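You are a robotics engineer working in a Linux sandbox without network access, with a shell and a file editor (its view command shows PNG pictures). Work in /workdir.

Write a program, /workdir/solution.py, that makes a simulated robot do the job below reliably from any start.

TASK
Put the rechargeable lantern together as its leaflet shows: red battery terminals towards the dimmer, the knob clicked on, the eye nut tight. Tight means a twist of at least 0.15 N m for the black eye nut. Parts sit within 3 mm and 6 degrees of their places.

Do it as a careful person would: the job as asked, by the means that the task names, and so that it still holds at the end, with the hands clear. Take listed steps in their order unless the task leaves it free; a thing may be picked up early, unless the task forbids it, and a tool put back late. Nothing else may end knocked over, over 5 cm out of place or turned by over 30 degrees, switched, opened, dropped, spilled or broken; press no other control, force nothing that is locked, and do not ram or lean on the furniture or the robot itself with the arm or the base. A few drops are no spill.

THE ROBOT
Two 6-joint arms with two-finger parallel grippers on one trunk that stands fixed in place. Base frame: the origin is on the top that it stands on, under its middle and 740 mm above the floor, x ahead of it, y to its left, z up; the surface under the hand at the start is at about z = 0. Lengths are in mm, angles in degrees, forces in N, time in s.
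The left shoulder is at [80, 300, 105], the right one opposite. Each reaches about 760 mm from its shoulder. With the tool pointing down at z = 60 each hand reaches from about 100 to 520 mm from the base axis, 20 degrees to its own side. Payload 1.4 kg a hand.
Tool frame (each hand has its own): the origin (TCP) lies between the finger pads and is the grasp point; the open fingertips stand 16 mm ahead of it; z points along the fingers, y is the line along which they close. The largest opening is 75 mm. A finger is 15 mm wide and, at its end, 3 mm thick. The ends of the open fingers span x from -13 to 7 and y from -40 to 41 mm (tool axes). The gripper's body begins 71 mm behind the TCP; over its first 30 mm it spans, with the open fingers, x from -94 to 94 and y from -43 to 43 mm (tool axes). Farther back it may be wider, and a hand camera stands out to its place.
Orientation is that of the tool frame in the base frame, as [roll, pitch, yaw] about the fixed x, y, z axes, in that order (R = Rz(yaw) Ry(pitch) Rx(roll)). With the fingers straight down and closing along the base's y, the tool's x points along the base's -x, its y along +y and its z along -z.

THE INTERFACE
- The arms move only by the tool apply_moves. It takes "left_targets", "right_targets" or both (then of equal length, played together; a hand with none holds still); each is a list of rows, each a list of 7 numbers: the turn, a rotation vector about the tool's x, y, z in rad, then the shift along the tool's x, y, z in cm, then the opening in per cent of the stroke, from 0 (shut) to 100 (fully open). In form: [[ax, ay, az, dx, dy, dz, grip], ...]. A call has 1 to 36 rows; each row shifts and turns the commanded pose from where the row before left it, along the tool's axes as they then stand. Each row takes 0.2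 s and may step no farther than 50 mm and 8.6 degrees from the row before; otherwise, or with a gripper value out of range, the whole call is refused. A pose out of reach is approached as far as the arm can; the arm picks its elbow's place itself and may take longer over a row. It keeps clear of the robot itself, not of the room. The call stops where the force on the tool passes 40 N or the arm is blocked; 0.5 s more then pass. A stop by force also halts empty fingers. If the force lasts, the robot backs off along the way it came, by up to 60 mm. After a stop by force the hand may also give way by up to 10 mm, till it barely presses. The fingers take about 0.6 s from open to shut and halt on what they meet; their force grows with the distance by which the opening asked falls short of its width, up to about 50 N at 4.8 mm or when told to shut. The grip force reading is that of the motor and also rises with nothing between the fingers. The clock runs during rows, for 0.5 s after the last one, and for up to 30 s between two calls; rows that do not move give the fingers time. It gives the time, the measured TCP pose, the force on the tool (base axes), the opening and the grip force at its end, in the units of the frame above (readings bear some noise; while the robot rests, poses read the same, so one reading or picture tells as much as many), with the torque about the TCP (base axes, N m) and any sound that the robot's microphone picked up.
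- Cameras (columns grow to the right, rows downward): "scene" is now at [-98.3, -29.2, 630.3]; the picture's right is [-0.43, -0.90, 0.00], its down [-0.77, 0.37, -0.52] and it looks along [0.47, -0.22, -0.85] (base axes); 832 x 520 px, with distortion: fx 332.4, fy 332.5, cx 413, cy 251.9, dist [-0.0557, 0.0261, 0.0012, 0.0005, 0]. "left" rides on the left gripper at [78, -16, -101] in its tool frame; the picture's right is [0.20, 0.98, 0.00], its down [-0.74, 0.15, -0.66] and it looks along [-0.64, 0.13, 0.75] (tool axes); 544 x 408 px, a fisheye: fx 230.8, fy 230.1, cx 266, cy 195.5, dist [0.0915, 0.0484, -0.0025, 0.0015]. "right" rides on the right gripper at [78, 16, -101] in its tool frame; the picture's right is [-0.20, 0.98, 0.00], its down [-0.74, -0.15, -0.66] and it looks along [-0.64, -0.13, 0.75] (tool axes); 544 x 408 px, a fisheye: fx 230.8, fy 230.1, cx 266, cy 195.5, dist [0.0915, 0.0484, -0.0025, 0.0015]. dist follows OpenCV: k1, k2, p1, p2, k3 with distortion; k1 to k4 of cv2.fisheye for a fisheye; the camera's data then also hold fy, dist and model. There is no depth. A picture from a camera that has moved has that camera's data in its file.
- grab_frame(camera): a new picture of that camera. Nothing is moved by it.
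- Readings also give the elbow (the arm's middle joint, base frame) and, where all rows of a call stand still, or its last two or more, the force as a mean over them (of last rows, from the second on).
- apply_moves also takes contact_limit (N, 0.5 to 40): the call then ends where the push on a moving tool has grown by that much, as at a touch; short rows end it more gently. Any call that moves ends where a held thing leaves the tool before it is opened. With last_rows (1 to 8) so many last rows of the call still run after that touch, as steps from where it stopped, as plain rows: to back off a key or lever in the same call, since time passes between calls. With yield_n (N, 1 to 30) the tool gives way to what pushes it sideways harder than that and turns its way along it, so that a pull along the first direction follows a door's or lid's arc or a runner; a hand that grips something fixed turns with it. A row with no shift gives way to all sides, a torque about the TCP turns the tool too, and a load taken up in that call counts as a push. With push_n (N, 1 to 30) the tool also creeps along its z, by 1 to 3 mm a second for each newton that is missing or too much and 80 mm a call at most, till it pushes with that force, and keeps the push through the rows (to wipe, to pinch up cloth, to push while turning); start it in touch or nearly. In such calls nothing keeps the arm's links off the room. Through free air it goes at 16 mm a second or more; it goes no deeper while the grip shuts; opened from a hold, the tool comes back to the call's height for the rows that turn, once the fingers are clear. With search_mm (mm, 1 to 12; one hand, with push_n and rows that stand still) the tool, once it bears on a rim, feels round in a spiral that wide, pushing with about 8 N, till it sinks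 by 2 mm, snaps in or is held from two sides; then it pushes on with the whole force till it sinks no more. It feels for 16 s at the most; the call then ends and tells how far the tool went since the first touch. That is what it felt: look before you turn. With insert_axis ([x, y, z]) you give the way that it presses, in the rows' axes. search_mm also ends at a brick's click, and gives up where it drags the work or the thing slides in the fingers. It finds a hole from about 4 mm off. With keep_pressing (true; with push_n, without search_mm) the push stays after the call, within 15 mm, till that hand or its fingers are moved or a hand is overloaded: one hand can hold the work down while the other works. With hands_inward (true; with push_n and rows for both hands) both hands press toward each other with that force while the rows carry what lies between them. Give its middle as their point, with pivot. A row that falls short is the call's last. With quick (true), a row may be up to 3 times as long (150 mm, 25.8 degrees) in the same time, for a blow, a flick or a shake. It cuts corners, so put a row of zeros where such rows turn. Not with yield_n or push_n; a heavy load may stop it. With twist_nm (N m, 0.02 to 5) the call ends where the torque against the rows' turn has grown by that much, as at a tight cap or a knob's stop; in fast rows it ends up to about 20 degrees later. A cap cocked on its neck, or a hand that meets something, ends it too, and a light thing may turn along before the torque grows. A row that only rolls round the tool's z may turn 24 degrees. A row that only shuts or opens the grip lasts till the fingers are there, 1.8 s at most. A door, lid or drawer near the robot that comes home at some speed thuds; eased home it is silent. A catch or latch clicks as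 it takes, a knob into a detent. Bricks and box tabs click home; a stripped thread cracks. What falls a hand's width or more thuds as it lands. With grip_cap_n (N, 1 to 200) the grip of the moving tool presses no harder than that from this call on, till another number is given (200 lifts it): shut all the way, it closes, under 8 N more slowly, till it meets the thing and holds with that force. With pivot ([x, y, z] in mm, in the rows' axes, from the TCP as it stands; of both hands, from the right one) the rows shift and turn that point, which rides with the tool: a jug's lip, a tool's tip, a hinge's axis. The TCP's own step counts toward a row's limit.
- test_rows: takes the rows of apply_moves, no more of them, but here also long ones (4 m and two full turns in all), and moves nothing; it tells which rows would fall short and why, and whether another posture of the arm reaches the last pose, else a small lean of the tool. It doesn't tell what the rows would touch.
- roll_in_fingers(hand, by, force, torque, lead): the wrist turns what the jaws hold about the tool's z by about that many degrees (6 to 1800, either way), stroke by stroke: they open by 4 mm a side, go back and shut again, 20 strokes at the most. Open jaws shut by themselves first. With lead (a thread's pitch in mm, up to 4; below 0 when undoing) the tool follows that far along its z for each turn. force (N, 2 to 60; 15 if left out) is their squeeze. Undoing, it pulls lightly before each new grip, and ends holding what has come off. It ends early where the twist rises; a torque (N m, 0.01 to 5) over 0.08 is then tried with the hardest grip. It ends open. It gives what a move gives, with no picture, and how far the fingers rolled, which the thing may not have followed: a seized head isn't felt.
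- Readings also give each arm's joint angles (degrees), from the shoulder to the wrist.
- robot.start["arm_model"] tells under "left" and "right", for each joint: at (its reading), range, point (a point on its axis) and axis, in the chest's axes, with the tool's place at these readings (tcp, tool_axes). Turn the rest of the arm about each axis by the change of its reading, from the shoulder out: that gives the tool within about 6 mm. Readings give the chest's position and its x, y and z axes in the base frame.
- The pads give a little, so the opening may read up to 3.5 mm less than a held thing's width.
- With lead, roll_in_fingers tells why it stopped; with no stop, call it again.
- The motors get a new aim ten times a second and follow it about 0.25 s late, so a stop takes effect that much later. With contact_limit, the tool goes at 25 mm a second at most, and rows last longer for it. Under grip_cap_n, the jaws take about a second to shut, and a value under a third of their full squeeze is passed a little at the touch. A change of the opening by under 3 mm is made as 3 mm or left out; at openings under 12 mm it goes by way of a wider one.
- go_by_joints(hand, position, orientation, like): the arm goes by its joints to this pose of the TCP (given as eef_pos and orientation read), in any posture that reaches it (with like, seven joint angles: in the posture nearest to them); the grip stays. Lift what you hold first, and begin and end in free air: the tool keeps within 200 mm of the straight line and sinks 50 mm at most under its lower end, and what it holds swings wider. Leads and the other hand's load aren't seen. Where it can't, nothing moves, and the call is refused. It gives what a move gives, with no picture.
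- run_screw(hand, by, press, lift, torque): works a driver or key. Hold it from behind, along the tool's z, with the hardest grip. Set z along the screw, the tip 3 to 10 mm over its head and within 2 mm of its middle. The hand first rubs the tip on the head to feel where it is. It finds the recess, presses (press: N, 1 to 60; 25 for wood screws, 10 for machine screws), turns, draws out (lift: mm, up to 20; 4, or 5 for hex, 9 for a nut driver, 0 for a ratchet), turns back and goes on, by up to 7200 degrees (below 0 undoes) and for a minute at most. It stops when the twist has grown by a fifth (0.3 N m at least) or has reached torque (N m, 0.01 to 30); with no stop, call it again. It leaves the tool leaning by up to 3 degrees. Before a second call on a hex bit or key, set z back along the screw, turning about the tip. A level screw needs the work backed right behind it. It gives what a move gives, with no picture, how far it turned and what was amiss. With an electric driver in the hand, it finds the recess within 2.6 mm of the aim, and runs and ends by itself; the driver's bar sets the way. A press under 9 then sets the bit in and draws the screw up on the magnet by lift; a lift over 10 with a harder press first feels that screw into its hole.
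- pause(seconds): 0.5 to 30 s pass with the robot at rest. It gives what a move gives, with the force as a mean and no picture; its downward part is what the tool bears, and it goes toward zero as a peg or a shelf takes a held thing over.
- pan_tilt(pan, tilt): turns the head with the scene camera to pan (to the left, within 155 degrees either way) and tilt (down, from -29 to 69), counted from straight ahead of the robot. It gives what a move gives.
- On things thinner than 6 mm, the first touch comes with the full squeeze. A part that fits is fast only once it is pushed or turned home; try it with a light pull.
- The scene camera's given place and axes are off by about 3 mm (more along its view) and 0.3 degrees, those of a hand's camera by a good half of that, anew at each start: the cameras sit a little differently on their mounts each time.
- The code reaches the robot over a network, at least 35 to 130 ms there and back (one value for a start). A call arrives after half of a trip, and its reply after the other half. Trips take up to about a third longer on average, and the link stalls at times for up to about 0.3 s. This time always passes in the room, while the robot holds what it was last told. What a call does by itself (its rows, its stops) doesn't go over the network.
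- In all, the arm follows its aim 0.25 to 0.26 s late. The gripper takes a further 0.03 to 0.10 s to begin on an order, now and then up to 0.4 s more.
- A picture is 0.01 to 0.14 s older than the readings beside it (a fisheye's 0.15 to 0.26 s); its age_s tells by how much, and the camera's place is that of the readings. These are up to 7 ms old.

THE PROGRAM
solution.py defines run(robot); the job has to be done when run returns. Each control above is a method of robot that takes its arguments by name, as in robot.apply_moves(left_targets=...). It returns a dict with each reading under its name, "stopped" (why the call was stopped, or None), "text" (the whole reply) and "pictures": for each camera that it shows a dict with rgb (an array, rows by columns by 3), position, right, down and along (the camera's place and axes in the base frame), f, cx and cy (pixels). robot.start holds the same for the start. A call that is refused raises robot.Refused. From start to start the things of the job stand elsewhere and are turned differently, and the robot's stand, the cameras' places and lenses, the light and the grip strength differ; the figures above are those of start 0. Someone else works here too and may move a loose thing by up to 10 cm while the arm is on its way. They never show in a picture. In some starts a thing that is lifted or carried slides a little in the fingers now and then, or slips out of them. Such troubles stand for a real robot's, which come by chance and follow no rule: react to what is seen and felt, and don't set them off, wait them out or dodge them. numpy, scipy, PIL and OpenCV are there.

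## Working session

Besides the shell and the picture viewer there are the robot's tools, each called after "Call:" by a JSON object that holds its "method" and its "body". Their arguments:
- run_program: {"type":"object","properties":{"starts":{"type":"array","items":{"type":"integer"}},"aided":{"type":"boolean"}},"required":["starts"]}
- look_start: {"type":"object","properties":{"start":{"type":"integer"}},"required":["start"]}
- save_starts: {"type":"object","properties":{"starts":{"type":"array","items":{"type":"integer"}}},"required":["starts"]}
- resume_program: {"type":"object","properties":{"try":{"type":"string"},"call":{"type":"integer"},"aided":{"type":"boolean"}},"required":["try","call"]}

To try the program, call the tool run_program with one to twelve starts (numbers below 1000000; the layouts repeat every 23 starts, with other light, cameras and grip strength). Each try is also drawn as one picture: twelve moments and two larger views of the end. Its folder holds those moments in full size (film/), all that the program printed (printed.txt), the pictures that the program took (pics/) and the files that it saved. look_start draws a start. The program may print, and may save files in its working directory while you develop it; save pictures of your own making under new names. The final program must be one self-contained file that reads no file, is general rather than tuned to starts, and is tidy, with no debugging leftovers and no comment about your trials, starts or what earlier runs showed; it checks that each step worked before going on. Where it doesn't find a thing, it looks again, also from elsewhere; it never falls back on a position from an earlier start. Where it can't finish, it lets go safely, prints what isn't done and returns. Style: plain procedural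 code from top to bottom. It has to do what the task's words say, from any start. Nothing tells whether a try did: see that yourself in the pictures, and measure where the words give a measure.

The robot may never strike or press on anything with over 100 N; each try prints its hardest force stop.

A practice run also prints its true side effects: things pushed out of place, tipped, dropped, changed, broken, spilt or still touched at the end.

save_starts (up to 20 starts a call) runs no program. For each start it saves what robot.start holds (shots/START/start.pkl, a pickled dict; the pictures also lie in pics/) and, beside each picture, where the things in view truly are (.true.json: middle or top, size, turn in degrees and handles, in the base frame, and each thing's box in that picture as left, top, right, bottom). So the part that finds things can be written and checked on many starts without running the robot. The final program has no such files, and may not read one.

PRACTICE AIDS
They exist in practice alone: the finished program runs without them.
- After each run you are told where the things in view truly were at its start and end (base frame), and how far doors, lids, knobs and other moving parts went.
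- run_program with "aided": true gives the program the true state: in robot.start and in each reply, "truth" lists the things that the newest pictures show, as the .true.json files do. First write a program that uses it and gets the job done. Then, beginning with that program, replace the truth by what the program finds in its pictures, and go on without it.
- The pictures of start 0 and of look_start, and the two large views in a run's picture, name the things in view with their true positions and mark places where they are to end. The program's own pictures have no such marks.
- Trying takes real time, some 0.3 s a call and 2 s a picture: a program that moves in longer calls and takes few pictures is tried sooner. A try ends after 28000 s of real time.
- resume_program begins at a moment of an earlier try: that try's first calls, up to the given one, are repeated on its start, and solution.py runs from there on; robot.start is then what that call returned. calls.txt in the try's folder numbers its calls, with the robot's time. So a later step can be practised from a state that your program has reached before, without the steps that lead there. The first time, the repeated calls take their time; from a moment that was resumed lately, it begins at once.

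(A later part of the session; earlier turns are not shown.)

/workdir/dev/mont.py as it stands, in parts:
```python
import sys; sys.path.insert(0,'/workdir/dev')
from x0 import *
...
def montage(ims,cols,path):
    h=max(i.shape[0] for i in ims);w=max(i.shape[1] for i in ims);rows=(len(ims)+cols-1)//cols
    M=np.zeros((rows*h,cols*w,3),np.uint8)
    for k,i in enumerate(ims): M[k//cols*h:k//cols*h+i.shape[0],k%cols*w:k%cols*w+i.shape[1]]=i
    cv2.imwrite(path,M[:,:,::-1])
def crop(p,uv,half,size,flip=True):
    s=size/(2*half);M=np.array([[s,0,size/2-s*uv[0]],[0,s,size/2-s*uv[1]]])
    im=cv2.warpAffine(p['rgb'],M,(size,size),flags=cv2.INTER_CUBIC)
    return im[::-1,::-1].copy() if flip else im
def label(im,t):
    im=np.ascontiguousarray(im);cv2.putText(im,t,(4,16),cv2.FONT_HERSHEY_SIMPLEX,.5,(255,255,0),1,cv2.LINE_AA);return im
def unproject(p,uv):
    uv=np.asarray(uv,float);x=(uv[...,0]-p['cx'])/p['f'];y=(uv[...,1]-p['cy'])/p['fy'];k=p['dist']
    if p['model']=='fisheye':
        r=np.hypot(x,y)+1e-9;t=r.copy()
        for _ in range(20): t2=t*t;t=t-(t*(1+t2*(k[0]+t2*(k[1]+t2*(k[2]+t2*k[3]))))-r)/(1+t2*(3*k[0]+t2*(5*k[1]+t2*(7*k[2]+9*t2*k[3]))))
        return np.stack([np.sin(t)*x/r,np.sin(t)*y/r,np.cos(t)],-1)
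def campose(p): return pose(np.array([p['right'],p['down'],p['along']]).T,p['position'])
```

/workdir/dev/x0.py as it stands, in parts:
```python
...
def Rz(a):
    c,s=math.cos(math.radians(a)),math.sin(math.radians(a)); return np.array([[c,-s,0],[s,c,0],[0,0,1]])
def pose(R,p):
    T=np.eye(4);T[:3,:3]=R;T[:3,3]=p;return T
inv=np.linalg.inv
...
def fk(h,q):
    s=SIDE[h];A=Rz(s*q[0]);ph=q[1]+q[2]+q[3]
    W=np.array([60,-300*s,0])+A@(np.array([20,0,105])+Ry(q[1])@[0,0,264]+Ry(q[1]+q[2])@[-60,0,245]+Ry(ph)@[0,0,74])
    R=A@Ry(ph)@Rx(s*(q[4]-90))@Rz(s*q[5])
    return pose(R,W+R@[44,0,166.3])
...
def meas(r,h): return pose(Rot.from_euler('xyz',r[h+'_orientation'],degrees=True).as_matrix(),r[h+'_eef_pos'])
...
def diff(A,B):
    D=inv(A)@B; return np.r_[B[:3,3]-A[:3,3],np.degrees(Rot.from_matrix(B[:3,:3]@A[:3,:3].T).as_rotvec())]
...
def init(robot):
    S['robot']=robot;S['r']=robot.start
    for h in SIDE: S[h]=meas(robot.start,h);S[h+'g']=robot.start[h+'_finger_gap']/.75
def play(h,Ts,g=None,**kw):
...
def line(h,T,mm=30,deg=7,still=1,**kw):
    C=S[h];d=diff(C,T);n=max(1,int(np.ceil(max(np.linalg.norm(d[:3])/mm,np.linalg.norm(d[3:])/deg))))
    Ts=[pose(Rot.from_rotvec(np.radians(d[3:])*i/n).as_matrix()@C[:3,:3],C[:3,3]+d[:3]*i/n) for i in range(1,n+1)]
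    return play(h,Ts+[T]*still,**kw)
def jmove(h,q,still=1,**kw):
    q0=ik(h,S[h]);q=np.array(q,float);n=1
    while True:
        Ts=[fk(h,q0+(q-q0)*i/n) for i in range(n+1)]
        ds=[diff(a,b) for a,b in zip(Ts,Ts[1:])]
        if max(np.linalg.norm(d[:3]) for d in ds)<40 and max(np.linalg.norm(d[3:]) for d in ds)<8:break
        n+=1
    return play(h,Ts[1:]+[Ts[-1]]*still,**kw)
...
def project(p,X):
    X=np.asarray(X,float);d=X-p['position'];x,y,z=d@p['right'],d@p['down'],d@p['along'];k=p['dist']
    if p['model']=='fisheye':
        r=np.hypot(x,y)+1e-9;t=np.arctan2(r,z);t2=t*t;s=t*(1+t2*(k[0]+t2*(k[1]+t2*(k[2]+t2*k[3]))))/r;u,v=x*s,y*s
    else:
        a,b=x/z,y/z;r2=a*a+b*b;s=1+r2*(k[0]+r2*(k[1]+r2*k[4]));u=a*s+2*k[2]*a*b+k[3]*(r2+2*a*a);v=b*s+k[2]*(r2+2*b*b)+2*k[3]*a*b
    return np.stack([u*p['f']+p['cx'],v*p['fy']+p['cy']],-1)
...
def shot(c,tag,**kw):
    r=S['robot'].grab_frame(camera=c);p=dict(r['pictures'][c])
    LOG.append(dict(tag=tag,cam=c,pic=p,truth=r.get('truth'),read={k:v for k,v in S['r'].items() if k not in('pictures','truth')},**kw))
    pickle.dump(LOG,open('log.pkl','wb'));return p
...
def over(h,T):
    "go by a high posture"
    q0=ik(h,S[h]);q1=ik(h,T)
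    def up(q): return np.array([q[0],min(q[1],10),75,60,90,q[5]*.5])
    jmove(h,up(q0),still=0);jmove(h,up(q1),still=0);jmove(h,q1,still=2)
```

```bash
cd /workdir; cat > dev/v0.py <<'EOF'
import sys; sys.path.insert(0,'/workdir/dev')
from mont import *
from scipy.ndimage import map_coordinates, gaussian_filter1d
PAINT=dict(table=(90,125,92),red=(190,40,35),darkred=(110,18,15),floor=(135,25,22),white=(215,205,195),blue=(40,75,150),darkblue=(22,48,100),black=(25,25,25),green=(45,115,55),
  steel=(125,125,118),chrome=(175,175,165),yellow=(220,170,30),ochre=(165,120,10),glass=(115,135,120),rim=(145,155,145),hole=(25,15,15),finger=(55,53,50),bright=(240,45,45),dull=(40,55,42),grey=(90,85,80))
NAMES=list(PAINT);RGB=np.array(list(PAINT.values()),float)
def lathe(prof,n=48,at=(0,0)):
    a=np.arange(n+1)*2*np.pi/n;c=np.c_[np.cos(a),np.sin(a)];c[-1]=c[0];F=[];K=[]
    for (r0,z0,k),(r1,z1,_) in zip(prof,prof[1:]):
        A=np.c_[c*r0+at,np.full(n+1,z0)];B=np.c_[c*r1+at,np.full(n+1,z1)]
        F.append(np.stack([A[:-1],A[1:],B[1:],B[:-1]],1));K+=[NAMES.index(k)]*n
    return np.concatenate(F),np.array(K)
def box(x,y,z,side,top):
    A=np.array([[x[0],y[0]],[x[1],y[0]],[x[1],y[1]],[x[0],y[1]]],float);L=np.c_[A,[z[0]]*4];U=np.c_[A,[z[1]]*4]
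    return prism(L,U,side,top)
def prism(L,U,side,top):
    F=[[L[i],L[(i+1)%4],U[(i+1)%4],U[i]] for i in range(4)]+[U,L[::-1]]
    return np.array(F),np.array([NAMES.index(side)]*4+[NAMES.index(top),NAMES.index(side)])
def join(*P): return np.concatenate([p[0] for p in P]),np.concatenate([p[1] for p in P])
def moved(T,X): return X@T[:3,:3].T+T[:3,3]
def normals(F): return np.cross(F[:,2]-F[:,0],F[:,3]-F[:,1])
def links(F):
    key=np.round(F*50).astype(int);seen={};out=[]
    for f in range(len(F)):
        for i in range(4):
            a,b=tuple(key[f,i]),tuple(key[f,(i+1)%4])
            if a==b:continue
            if (b,a) in seen: g,j=seen[b,a];out+=[(f,i,g),(g,j,f)]
            seen[a,b]=(f,i)
    return np.array(out)
def cast(F,D):
    n=normals(F);h=(n*F[:,0]).sum(1);idx=np.flatnonzero(h<0);G=F[idx]
    E=np.cross(G,np.roll(G,-1,1)).astype(np.float32);D32=D.astype(np.float32)
    ok=np.ones((len(D),len(G)),bool)
    for i in range(4): ok&=D32@E[:,i].T<=0
    i,j=np.nonzero(ok);t=h[idx][j]/np.minimum((n[idx][j]*D[i]).sum(1),-1e-9);o=np.argsort(-t)
    face=np.full(len(D),-1);depth=np.full(len(D),1e9);face[i[o]]=idx[j[o]];depth[i[o]]=t[o]
    return face,depth
def pix(p,X):
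    q=dict(p,position=np.zeros(3),right=np.eye(3)[0],down=np.eye(3)[1],along=np.eye(3)[2]);return project(q,X)
def hand_mesh(gap):
    P=[box((-94,8),(-43,43),(-92,-64),'finger','finger'),lathe([(0,-170,'finger'),(30,-170,'finger'),(30,-90,'finger'),(0,-90,'finger')],12,(-44,0))]
    for s in (1,-1):
        secs=[(-72,-94,9,3,27),(-46,-47,9,2,27),(-10,-19,9,-.5,10),(15,-5,9,-.7,3.5)]
        R=[np.array([[x0,a,z],[x1,a,z],[x1,b,z],[x0,b,z]]) for z,x0,x1,y0,y1 in secs for a,b in [sorted((s*(gap/2+y0),s*(gap/2+y1)))]]
        P+=[prism(a,b,'finger','finger') for a,b in zip(R,R[1:])]
    return join(*P)
def samples(p,M,Lk,T,others,step=3):
    F=moved(T,M[0]);K=M[1];front=(normals(F)*F[:,0]).sum(1)<0
    f,i,g=Lk.T;sel=front[f]&(~front[g]|(K[f]>K[g]));f,i=f[sel],i[sel]
    A,B=F[f,i],F[f,(i+1)%4];ln=np.linalg.norm(pix(p,A)-pix(p,B),axis=1)/step
    cum=np.r_[0,np.cumsum(ln)];s=np.arange(.5,cum[-1]);e=np.searchsorted(cum,s)-1;t=((s-cum[e])/ln[e])[:,None]
    X=A[e]*(1-t)+B[e]*t;uv=pix(p,X);d=pix(p,X+(B[e]-A[e])*1e-3)-uv;d/=np.linalg.norm(d,axis=1,keepdims=True);nrm=np.c_[-d[:,1],d[:,0]]
    FF=np.concatenate([F]+[o[0] for o in others]);KK=np.concatenate([K]+[o[1] for o in others]+[[0]])
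    face,depth=cast(FF,unproject(p,np.r_[uv-.3*nrm,uv+.3*nrm,uv-1.2*nrm,uv+1.2*nrm]));face=face.reshape(4,-1);depth=depth.reshape(4,-1)
    k=KK[face];H,W=p['rgb'].shape[:2]
    ok=(abs(depth[0]-np.linalg.norm(X,axis=1))<3)&(k[0]==K[f[e]])&(k[0]!=k[1])&(k[2]==k[0])&(k[3]==k[1])&(uv.min(1)>4)&(uv[:,0]<W-5)&(uv[:,1]<H-5)&(k[1]!=NAMES.index('finger'))&(X[:,2]>0.25*np.linalg.norm(X,axis=1))
    return dict(f=f[e][ok],i=i[e][ok],t=t[ok],uv=uv[ok],n=nrm[ok],w=RGB[k[0][ok]]-RGB[k[1][ok]],k=k[:2,ok])
def points(M,s): return M[0][s['f'],s['i']]*(1-s['t'])+M[0][s['f'],(s['i']+1)%4]*s['t']
def search(p,s,reach):
    o=np.arange(-reach-2,reach+2.01,.5);tg=np.c_[-s['n'][:,1],s['n'][:,0]];img=p['rgb'].astype(np.float32);prof=0
    for a in (-1,0,1):
        P=(s['uv'][:,None]+o[None,:,None]*s['n'][:,None]+a*tg[:,None]).astype(np.float32)
        prof=prof+cv2.remap(img,P[...,0],P[...,1],cv2.INTER_CUBIC,borderMode=cv2.BORDER_REPLICATE)/3
    w=s['w']/np.linalg.norm(s['w'],axis=1,keepdims=True)
    g=-gaussian_filter1d((prof*w[:,None]).sum(2),1.3,axis=1,order=1,mode='nearest')*2
    peak=(g>=np.roll(g,1,1))&(g>np.roll(g,-1,1))&(abs(o)<=reach)
    j=np.argmax(np.where(peak,g*np.exp(-.5*(o/reach)**2),0),1).clip(1,len(o)-2);r=np.arange(len(j))
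    a,b,c=g[r,j-1],g[r,j],g[r,j+1]
    return o[j]+.5*np.clip(.5*(a-c)/np.minimum(a-2*b+c,-1e-6),-1,1),np.where(peak[r,j],b,0)
def twist(x): return pose(Rot.from_rotvec(np.radians(x[3:])).as_matrix(),x[:3])
def view_of(e):
    p=e['pic'];h=e['cam'];C=campose(p);H=inv(C)@meas(e['read'],h);m=hand_mesh(e['read'][h+'_finger_gap'])
    return p,C,[(moved(H,m[0]),m[1])]
def bundle(make,par,free,views,Ts,reaches=(8,5,3,2,2,1.5),sig=(20,20,20,5,5,5),psig=1.):
    par=dict(par);par0=dict(par);Ts=list(Ts);T0=list(Ts);Lk=links(make(par)[0]);nf=len(free)
    for reach in reaches:
        M=make(par);Ms=[make(dict(par,**{k:par[k]+1e-3})) for k in free];A=[];b=[];Ss=[]
        for v,((p,C,oth),T) in enumerate(zip(views,Ts)):
            s=samples(p,M,Lk,T,oth,2);off,st=search(p,s,reach);X=points(M,s);J=np.zeros((len(X),nf+6*len(Ts)))
            for k in range(nf): J[:,k]=((pix(p,moved(T,points(Ms[k],s)))-s['uv'])*s['n']).sum(1)/1e-3
            for k in range(6): J[:,nf+6*v+k]=((pix(p,moved(T@twist(np.eye(6)[k]*1e-3),X))-s['uv'])*s['n']).sum(1)/1e-3
            A.append(J);b.append(np.c_[off,np.clip((st-1.5)/10,0,1)]);s['off']=off;s['st']=st;Ss.append(s)
        A=np.concatenate(A);b,w0=np.concatenate(b).T
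        lam=np.r_[np.full(nf,1/psig**2 if reach<4 else 1e4),np.tile(1/np.array(sig,float)**2,len(Ts))]
        x0=np.r_[[par0[k]-par[k] for k in free],np.concatenate([diff(np.eye(4),inv(T)@t0) for T,t0 in zip(Ts,T0)])];x=np.zeros(len(lam))
        for it in range(10):
            c=max(.4,reach*.7**it);w=w0/(1+((b-A@x)/c)**2)**2/.5**2
            x=np.linalg.solve(A.T@(A*w[:,None])+np.diag(lam),A.T@(b*w)+lam*x0)
        for k,n in enumerate(free): par[n]+=x[k]
        Ts=[T@twist(x[nf+6*v:nf+6*v+6]) for v,T in enumerate(Ts)]
    return par,Ts,Ss
def overlay(p,s,size=380,pad=8,gam=.7):
    lo,hi=s['uv'].min(0),s['uv'].max(0);c=(lo+hi)/2;half=(hi-lo).max()/2+pad;im=(255*(crop(p,c,half,size,False)/255.)**gam).astype(np.uint8)
    for uv,o,st in zip(s['uv'],s['off'],s['st']):
        a=(uv-c)*size/2/half+size/2;cv2.circle(im,tuple((a*4).astype(int)),4,(255,255,0) if abs(o)<.7 and st>2.5 else (0,255,255),-1,cv2.LINE_AA,2)
    return im[::-1,::-1].copy()
def rectify(p,T,z,half,size):
    g=(np.arange(size)-size/2)*2*half/size;X=np.stack([*np.meshgrid(g,-g),np.full((size,size),z)],-1);uv=pix(p,moved(T,X)).astype(np.float32)
    return cv2.remap(p['rgb'],uv[...,0],uv[...,1],cv2.INTER_CUBIC)
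def truthT(t): return pose(Rz(t['yaw']),[t['centre'][0],t['centre'][1],0])
EOF
cat dev/x0.py > solution.py; cat >> solution.py <<'EOF'
def run(robot):
    init(robot);tr={t['name']:t for t in robot.start['truth']};rng=np.random.default_rng(1)
    jmove('left',[-30,0,75,60,90,0]);h='right';jmove(h,[0,0,75,60,90,0]);first=True
    for name,n,d0,d1,zmin in (('lantern base',34,170,290,185),('lantern deck',0,150,220,170)):
        c=np.array(tr[name]['centre']);c[2]=20;k=0;Q=[]
        while k<n:
            q=np.array([rng.uniform(0,70),rng.uniform(-20,50),rng.uniform(40,120),rng.uniform(30,86),rng.uniform(40,140),rng.uniform(-115,115)])
            T=fk(h,q);cam=T[:3,:3]@[78,16,-101]+T[:3,3];d=c-cam;D=np.linalg.norm(d);dt=T[:3,:3].T@d/D
            pts=[T[:3,:3]@x+T[:3,3] for x in ([0,40,16],[0,-40,16],[-94,60,-60],[-94,-60,-60],[95,20,-100])]
            if not d0<D<d1 or dt@[-.25,-.1,.96]<.94 or max(p[0] for p in pts)>500 or min(p[2] for p in pts)<100 or T[2,2]>-.75:continue
            if min(np.hypot(*(p[:2]-c[:2])) for p in pts+[T[:3,3]])<55 and min(p[2] for p in pts)<175: continue
            Q.append(q);k+=1
        for q in Q:
            over(h,fk(h,q));shot(h,name)
EOF
```

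```text
(no output)
```

Call:
{"method": "run_program", "body": {"starts": [4], "aided": true}}

```text
start 4: the program ran to its end; ended at 248 s after 138 calls; force stops 0; side effects: none; picture: runs/008_start4/film.png
truly, at the start (base frame, mm): lantern base middle [379.0, 8.0, 79.0], turned 116.0 degrees; blue battery middle [521.0, 68.0, 17.0], turned -1.0 degrees; blue battery middle [204.0, -80.0, 17.0], turned -76.0 degrees; dimmer switch middle [460.0, 152.0, 27.0], turned -145.0 degrees; lantern deck middle [317.0, 233.0, 18.0], turned 10.0 degrees; reflector ring middle [494.0, -194.0, 7.0], turned 7.0 degrees; lamp column middle [514.0, -383.0, 32.0], turned 14.0 degrees; clear globe middle [430.0, -122.0, 42.0], turned 44.0 degrees; lantern hood middle [367.0, -311.0, 14.0], turned 141.0 degrees; yellow dimmer knob middle [265.0, 105.0, 8.0], turned -161.0 degrees; black eye nut middle [639.0, -281.0, 15.0], turned -172.0 degrees; lantern leaflet middle [673.0, -3.0, 133.0], turned -80.0 degrees
truly, at the end (base frame, mm): lantern base middle [379.0, 8.0, 79.0], turned 116.0 degrees; blue battery middle [521.0, 68.0, 17.0], turned -1.0 degrees; blue battery middle [204.0, -80.0, 17.0], turned -76.0 degrees; dimmer switch middle [460.0, 152.0, 27.0], turned -145.0 degrees; lantern deck middle [317.0, 233.0, 18.0], turned 10.0 degrees; reflector ring middle [494.0, -194.0, 7.0], turned 7.0 degrees; lamp column middle [514.0, -383.0, 32.0], turned 14.0 degrees; clear globe middle [430.0, -122.0, 42.0], turned 44.0 degrees; yellow dimmer knob middle [265.0, 105.0, 8.0], turned -161.0 degrees; black eye nut middle [639.0, -281.0, 15.0], turned -172.0 degrees; lantern leaflet middle [673.0, -3.0, 133.0], turned -80.0 degrees
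```

```bash
cd /workdir; cat > dev/c1.py <<'EOF'
from v0 import *
L=pickle.load(open('/workdir/runs/008_start4/log.pkl','rb'))
def base0(q):
    P=[lathe([(0,0,'darkred'),(58,0,'darkred'),(58,q['h1'],'darkred'),(q['r1'],q['h1'],'darkred'),(q['r1'],q['h2'],'darkred'),(q['r2'],q['h2'],'darkred'),(q['r2'],q['fl'],'darkred'),(q['rr'],q['fl'],'steel'),(q['rr'],q['top'],'steel'),(0,q['top'],'steel')])]
    for s in (1,-1):
        P+=[box((s*q['px']-q['pw'],s*q['px']+q['pw']),(q['py']-q['pl'],q['py']+q['pl']),(q['fl'],q['fl']+.1),'white','white'),box((s*q['px']-q['pl'],s*q['px']+q['pl']),(q['py']-q['pw'],q['py']+q['pw']),(q['fl'],q['fl']+.12),'white','white')]
    return join(*P)
par=dict(h1=24,r1=55,h2=28,r2=53,fl=3,rr=3,top=158.5,px=26,py=-11,pw=.8,pl=4.5)
if __name__=='__main__':
    V=[view_of(e) for e in L];TB=pose(Rz(116),[379,8,0])
    par,Ts,Ss=bundle(base0,par,['h1','r1','h2','fl','rr','px','py','pl'],V,[inv(v[1])@TB for v in V],reaches=(20,14,8,5,3,3,2,2,2,1.5))
    print({k:round(v,2) for k,v in par.items()})
    montage([overlay(v[0],s,300) for v,s in list(zip(V,Ss))[:15]],5,'/workdir/tmp/a.png')
    pickle.dump((par,Ts),open('/workdir/tmp/base0.pkl','wb'))
EOF
cd dev; time python3 c1.py
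```

```text
{'h1': np.float64(21.86), 'r1': np.float64(55.82), 'h2': np.float64(26.45), 'r2': 53, 'fl': np.float64(2.0), 'rr': np.float64(3.06), 'top': 158.5, 'px': np.float64(27.78), 'py': np.float64(-11.17), 'pw': 0.8, 'pl': np.float64(4.56)}
real	0m4.546s
user	0m8.255s
sys	0m0.175s
```

View /workdir/tmp/a.png

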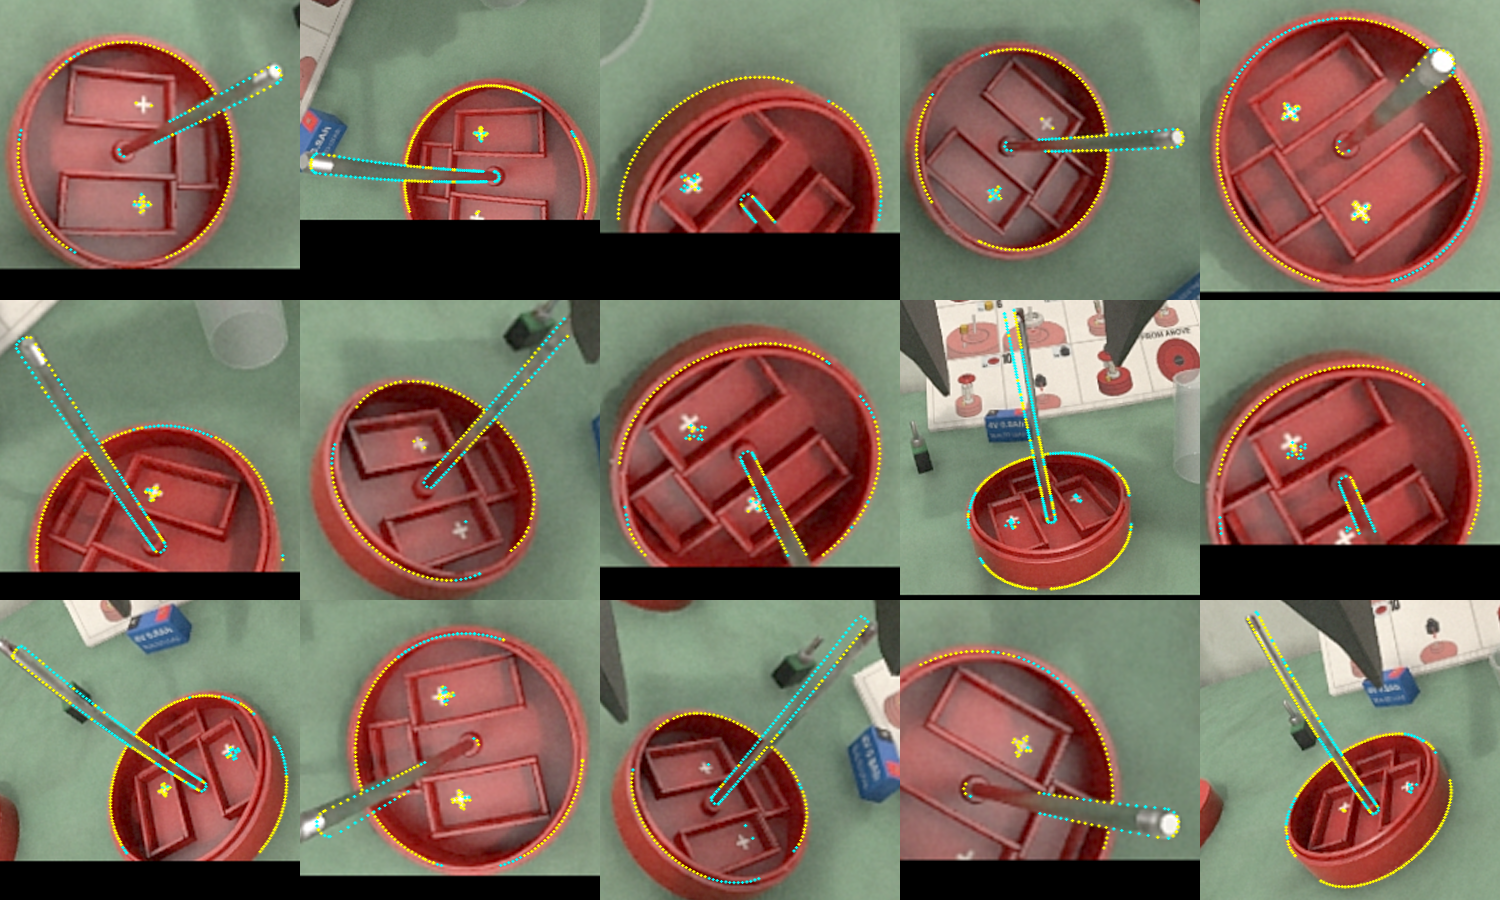

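```bash
cd /workdir/dev; python3 - <<'EOF'
from v0 import *
import json
L=pickle.load(open('/workdir/runs/008_start4/log.pkl','rb'))
L0=pickle.load(open('/workdir/runs/006_start4/log.pkl','rb'))
im=L0[12]['pic']['rgb']
v=int(407-(1085-858)/.7);
row=im[v-1:v+2].mean(0);r=np.flatnonzero(row[:,0]>row[:,1]+30);print(row[r[0]-5:r[0]+5].round().T);print(row[r[-1]-4:r[-1]+6].round().T)
for s in range(23):
    st=pickle.load(open(f'/workdir/shots/{s}/start.pkl','rb'));o=[]
    for c in ('scene','right','left'):
        p=st['pictures'][c];a=p['rgb'].astype(float);m=(a[...,1]>a[...,0]*1.15)&(a[...,1]>a[...,2]*1.15);t=np.median(a[m],0)
        hp=a-cv2.blur(a,(3,3));gr=np.hypot(*np.gradient(cv2.GaussianBlur(a[...,1],(0,0),.5)))
        o.append(f"{t.astype(int)} n{np.median(abs(hp[m][:,1]))*1.5:.1f} g{np.percentile(gr,99.7):.0f} f{p['f']:.0f}")
    T=inv(meas(st,'right'))@campose(st['pictures']['right'])
    if s%2==0 or s==13:print(s,' | '.join(o),T[:3,3].round(0),T[:3,2])
EOF
```

```text
[[ 86.  83.  79.  79.  90. 129. 155. 177. 185. 186.]
 [110. 106. 102.  97.  90.  85.  56.  45.  42.  42.]
 [ 84.  79.  76.  72.  67.  68.  45.  37.  35.  37.]]
[[179. 172. 148. 107.  73.  55.  42.  37.  40.  47.]
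 [ 42.  47.  46.  35.  34.  40.  43.  45.  50.  59.]
 [ 37.  41.  39.  27.  25.  30.  32.  36.  38.  45.]]
0 [ 92 119  89] n1.8 g66 f332 | [110 138 101] n0.8 g64 f231 | [102 129  95] n1.3 g76 f231 [  78.   15. -100.] [-0.64 -0.13  0.75]
2 [ 97 125  95] n0.8 g72 f414 | [103 125  94] n0.8 g74 f231 | [ 97 123  94] n1.2 g56 f231 [  78.   15. -100.] [-0.64 -0.13  0.75]
4 [105 130  97] n0.7 g69 f459 | [101 128  98] n1.5 g72 f231 | [ 89 114  87] n1.0 g47 f231 [  78.   16. -100.] [-0.64 -0.13  0.75]
6 [103 133 106] n1.0 g58 f378 | [ 90 118  94] n1.2 g52 f231 | [103 127  97] n2.0 g57 f231 [  78.   15. -100.] [-0.64 -0.13  0.75]
8 [103 128  94] n1.7 g52 f441 | [ 94 121  93] n1.7 g69 f231 | [ 82 107  81] n1.2 g37 f231 [  78.   16. -100.] [-0.64 -0.13  0.75]
10 [105 132 100] n1.2 g72 f450 | [101 125  95] n0.7 g52 f231 | [ 98 121  92] n1.5 g79 f231 [  78.   15. -100.] [-0.64 -0.13  0.76]
12 [ 96 123  96] n0.8 g65 f412 | [100 135 107] n1.3 g59 f231 | [ 96 124  98] n1.3 g58 f231 [  78.   15. -100.] [-0.64 -0.13  0.75]
13 [155 180 135] n0.8 g92 f405 | [ 94 120  95] n0.7 g56 f231 | [ 98 133 109] n0.5 g50 f231 [  78.   15. -100.] [-0.64 -0.13  0.75]
14 [ 87 112  87] n0.7 g59 f444 | [ 89 126 103] n1.0 g54 f231 | [ 99 125  96] n0.8 g51 f231 [  78.   15. -100.] [-0.64 -0.13  0.75]
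16 [121 149 114] n1.0 g61 f348 | [ 88 109  82] n0.7 g52 f231 | [ 98 126  98] n0.8 g58 f231 [  78.   16. -100.] [-0.64 -0.13  0.76]
18 [ 99 128  99] n1.0 g72 f408 | [101 132 102] n1.3 g46 f231 | [ 95 121  94] n1.3 g66 f231 [  78.   15. -100.] [-0.64 -0.13  0.75]
20 [114 146 110] n1.3 g82 f422 | [109 139 108] n0.8 g59 f231 | [100 140 112] n1.8 g61 f231 [  77.   16. -100.] [-0.64 -0.13  0.75]
22 [103 129  97] n1.8 g77 f408 | [ 91 115  86] n1.2 g47 f231 | [102 132 101] n1.7 g66 f231 [  78.   15. -100.] [-0.64 -0.13  0.75]
```

```bash
cd /workdir/dev; cat >> v0.py <<'EOF'
def ramp(x,a,b): return np.clip((x-a)/(b-a),0,1)
def classes(p):
    if 'cls' in p: return p['cls']
    a=p['rgb'].astype(np.float32);m=(a[...,1]>a[...,0]*1.1+3)&(a[...,1]>a[...,2]*1.1+3)
    a=a*(np.float32([100,127,97])/np.median(a[m],0));p['img']=a
    R,G,B=cv2.GaussianBlur(a,(0,0),.6).transpose(2,0,1);r=(R-G)/(R+G+12);y=(G-B)/(G+B+12);L=(R+G+B)/3
    red=ramp(r,.08,.3)*ramp(y,.5,.3);yellow=ramp(y,.22,.42)*ramp(r,-.06,.02)*ramp(r,.45,.3)*ramp(L,35,55);blue=ramp(y,0,-.18)*ramp(r,0,-.1)*ramp(L,12,25)
    table=ramp((y-r)/2,.045,.095)*(1-yellow);plain=(1-red)*(1-yellow)*(1-blue)*(1-table)
    c=dict(red=red,yellow=yellow,blue=blue,table=table,black=ramp(L,70,35)*(1-red)*(1-blue)*(1-yellow)*np.maximum(1-table,ramp(L,40,25)),white=ramp(L,85,150)*(1-red)*(1-table)*(1-blue),steel=plain,
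      green=ramp(-r,.15,.28)*ramp(y,.08,.18)*ramp(L,20,35),glass=ramp(y,.115,.07)*ramp(L,60,90)*(1-red)*(1-blue),hole=ramp(R,90,45))
    p['cls']=c;return c
LOOK=dict(darkred='red',floor='red',bright='red',darkblue='blue',chrome='white',ochre='yellow',rim='glass',grey='steel',finger='black',dull='table')
def search(p,s,reach):
    c=classes(p);o=np.arange(-reach-4,reach+4.01,.5);tg=np.c_[-s['n'][:,1],s['n'][:,0]];N=len(tg)
    if N==0: return np.zeros(0),np.zeros(0)
    P=np.concatenate([s['uv'][:,None]+o[None,:,None]*s['n'][:,None]+a*tg[:,None] for a in (-1,0,1)]).astype(np.float32)
    def along(img): return cv2.remap(img.astype(np.float32),P[...,0],P[...,1],cv2.INTER_CUBIC,borderMode=cv2.BORDER_REPLICATE).reshape(3,N,*([len(o)]+list(img.shape[2:]))).mean(0)
    rgb=along(p['img']);e=np.zeros((N,len(o)));look=np.array([[LOOK.get(NAMES[k],NAMES[k]) for k in row] for row in s['k']])
    same=look[0]==look[1];r=np.arange(N)
    for n in set(look.ravel()):
        m=along(c[n]);e+=m*((look[0]==n)*1.-(look[1]==n)*(n!='table'))[:,None]
    e/=np.where(look[1]=='table',1,1.5)[:,None]
    w=s['w']/np.linalg.norm(s['w'],axis=1,keepdims=True);e[same]=(rgb*w[:,None]).sum(2)[same]/120
    g=-gaussian_filter1d(e,1.6,axis=1,order=1,mode='nearest')*2
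    peak=(g>=np.roll(g,1,1))&(g>np.roll(g,-1,1))&(abs(o)<=reach+.5)
    j=np.argmax(np.where(peak,g*np.exp(-.5*(o/reach)**2),0),1).clip(7,len(o)-8);st=np.where(peak[r,j],g[r,j],0)
    w=rgb[r,j-4]-rgb[r,j+4];g=-gaussian_filter1d((rgb*w[:,None]).sum(2),1.2,axis=1,order=1,mode='nearest')
    j=j-3+np.argmax(g[r[:,None],j[:,None]+np.arange(-3,4)],1);a,b,c=g[r,j-1],g[r,j],g[r,j+1]
    return o[j]+.5*np.clip(.5*(a-c)/np.minimum(a-2*b+c,-1e-6),-1,1),st*60
EOF
python3 - <<'EOF'
from v0 import *
L0=pickle.load(open('/workdir/runs/006_start4/log.pkl','rb'))
ps=[L0[i]['pic'] for i in (19,5)]+[pickle.load(open(f'/workdir/shots/{s}/start.pkl','rb'))['pictures']['scene'] for s in (13,0,8)]
ims=[]
for p in ps:
    c=classes(p);v=sum(c[k][...,None]*np.array(col) for k,col in dict(red=(255,0,0),yellow=(255,255,0),blue=(0,0,255),table=(0,70,0),black=(120,0,160),white=(150,150,150),green=(0,185,0),glass=(0,100,100)).items())
    v=v.clip(0,255).astype(np.uint8)
    if p['model']!='fisheye': ims+=[p['rgb'][70:420,200:744],v[70:420,200:744]]
    else: ims+=[p['rgb'][:350][::-1,::-1],v[:350][::-1,::-1]]
montage(ims[:2]+ims[2:4]+ims[4:],4,'/workdir/tmp/b.png')
EOF
python3 c1.py
```

```text
{'h1': np.float64(22.53), 'r1': np.float64(58.0), 'h2': np.float64(22.53), 'r2': 53, 'fl': np.float64(3.19), 'rr': np.float64(2.81), 'top': 158.5, 'px': np.float64(26.07), 'py': np.float64(-11.23), 'pw': 0.8, 'pl': np.float64(4.45)}
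```

View /workdir/tmp/b.png

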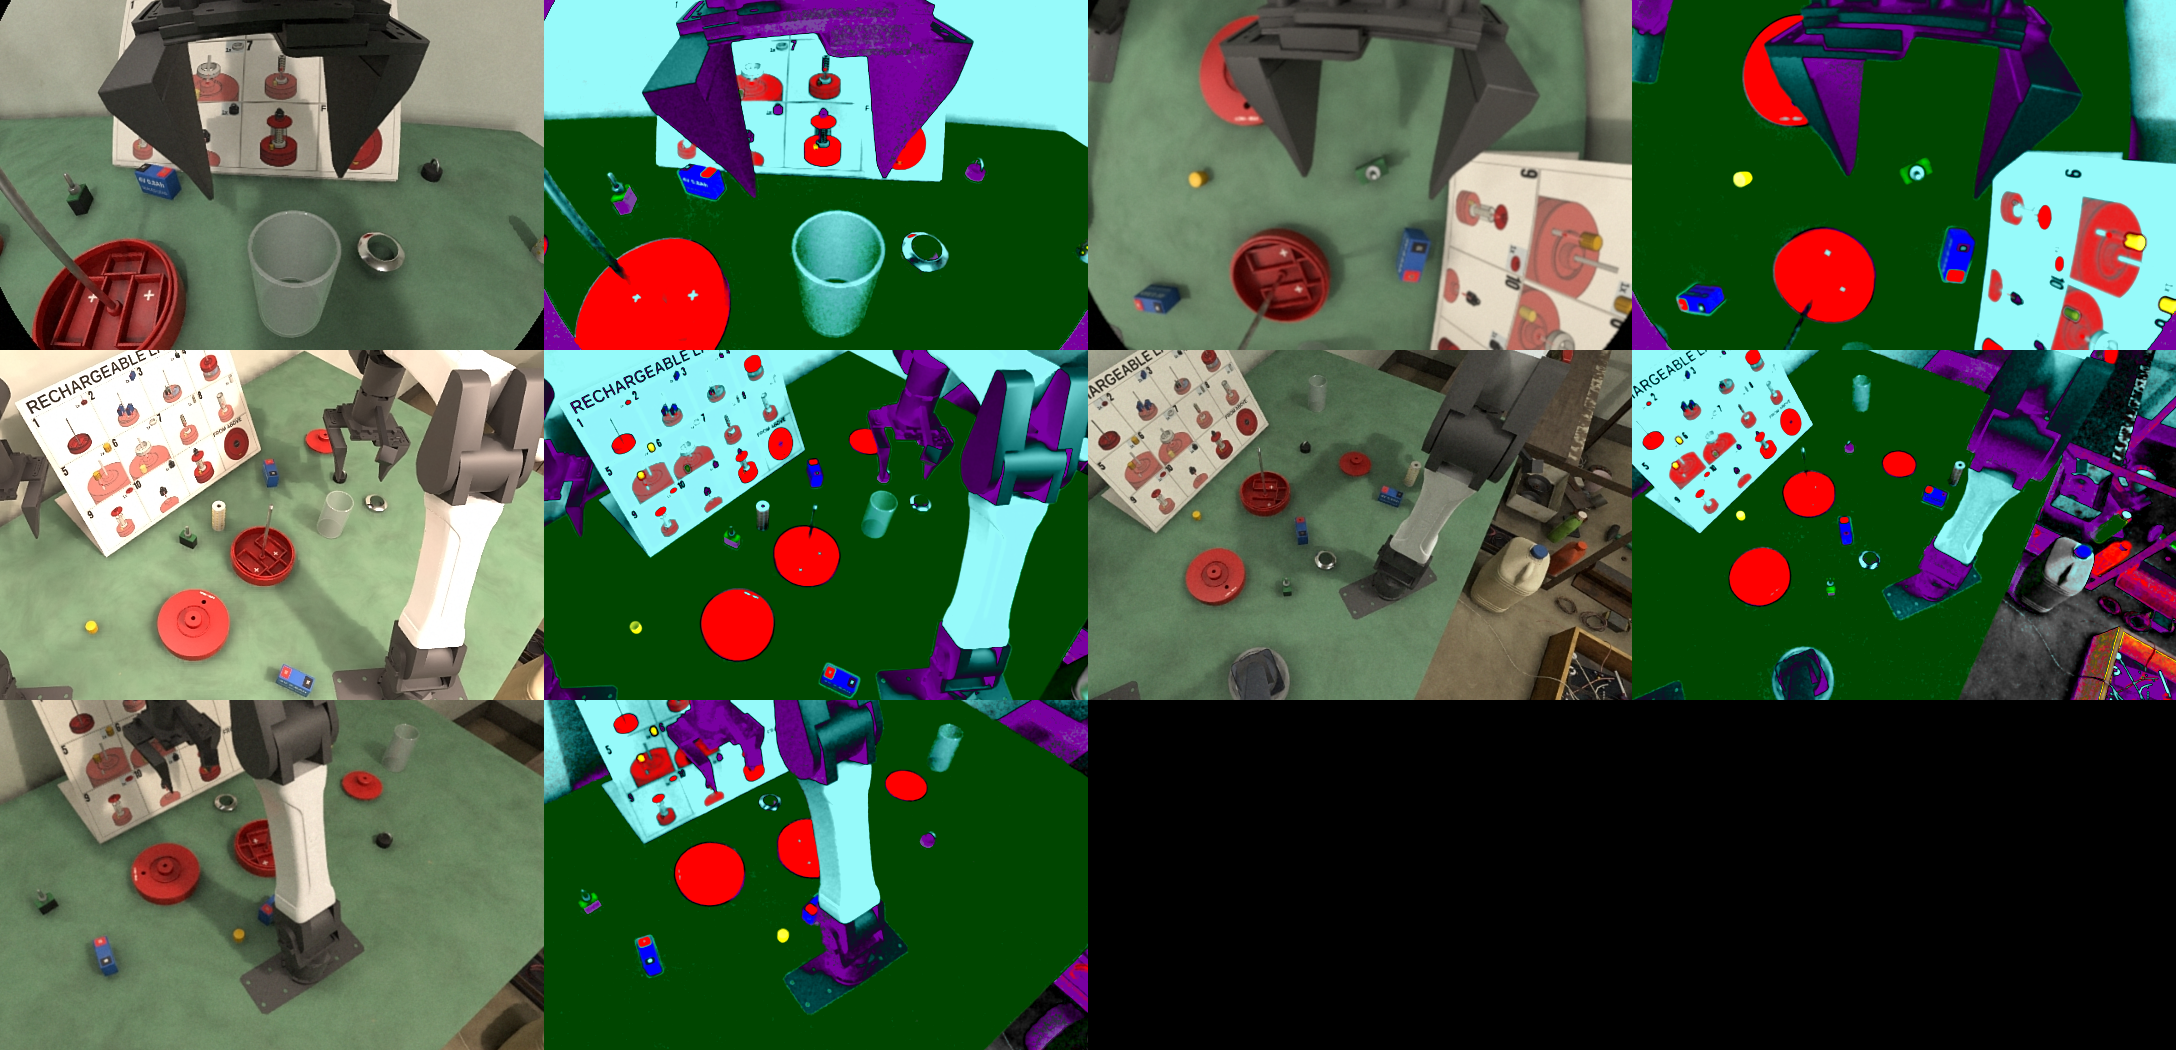

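```bash
cd /workdir/dev; python3 - <<'EOF'
from c1 import *
V=[view_of(e) for e in L];TB=pose(Rz(116),[379,8,0])
par=dict(h1=22,r1=55.5,h2=26,r2=53,fl=3,rr=2.8,top=158.5,px=26,py=-11,pw=.8,pl=4.5)
par,Ts,Ss=bundle(base0,par,['h1','h2','rr','px','py','pl','fl'],V,[inv(v[1])@TB for v in V],reaches=(20,14,8,5,3,3,2,2,2,1.5))
print({k:round(float(v),2) for k,v in par.items()})
pickle.dump((par,Ts),open('/workdir/tmp/base0.pkl','wb'))
good=[i for i,s in enumerate(Ss) if len(s['off'])>150 and np.mean(abs(s['off'])<.7)>.6];print(len(good))
ims=[]
for z in (3,9,12,26):
    a=np.array([rectify(V[i][0],Ts[i],z,62,620) for i in good],float);a[a.sum(-1)==0]=np.nan;im=np.nanmedian(a,0);im=(255*(im/200).clip(0,1)**.8).astype(np.uint8)
    for k in range(-60,61,10): cv2.line(im,(310+k*5,0),(310+k*5,8),(255,255,0));cv2.line(im,(0,310+k*5),(8,310+k*5),(255,255,0))
    ims.append(label(im,str(z)))
montage(ims,2,'/workdir/tmp/a.png')
EOF
```

```text
{'h1': 22.23, 'r1': 55.5, 'h2': 24.09, 'r2': 53.0, 'fl': 2.79, 'rr': 2.8, 'top': 158.5, 'px': 26.07, 'py': -11.31, 'pw': 0.8, 'pl': 4.43}
30
```

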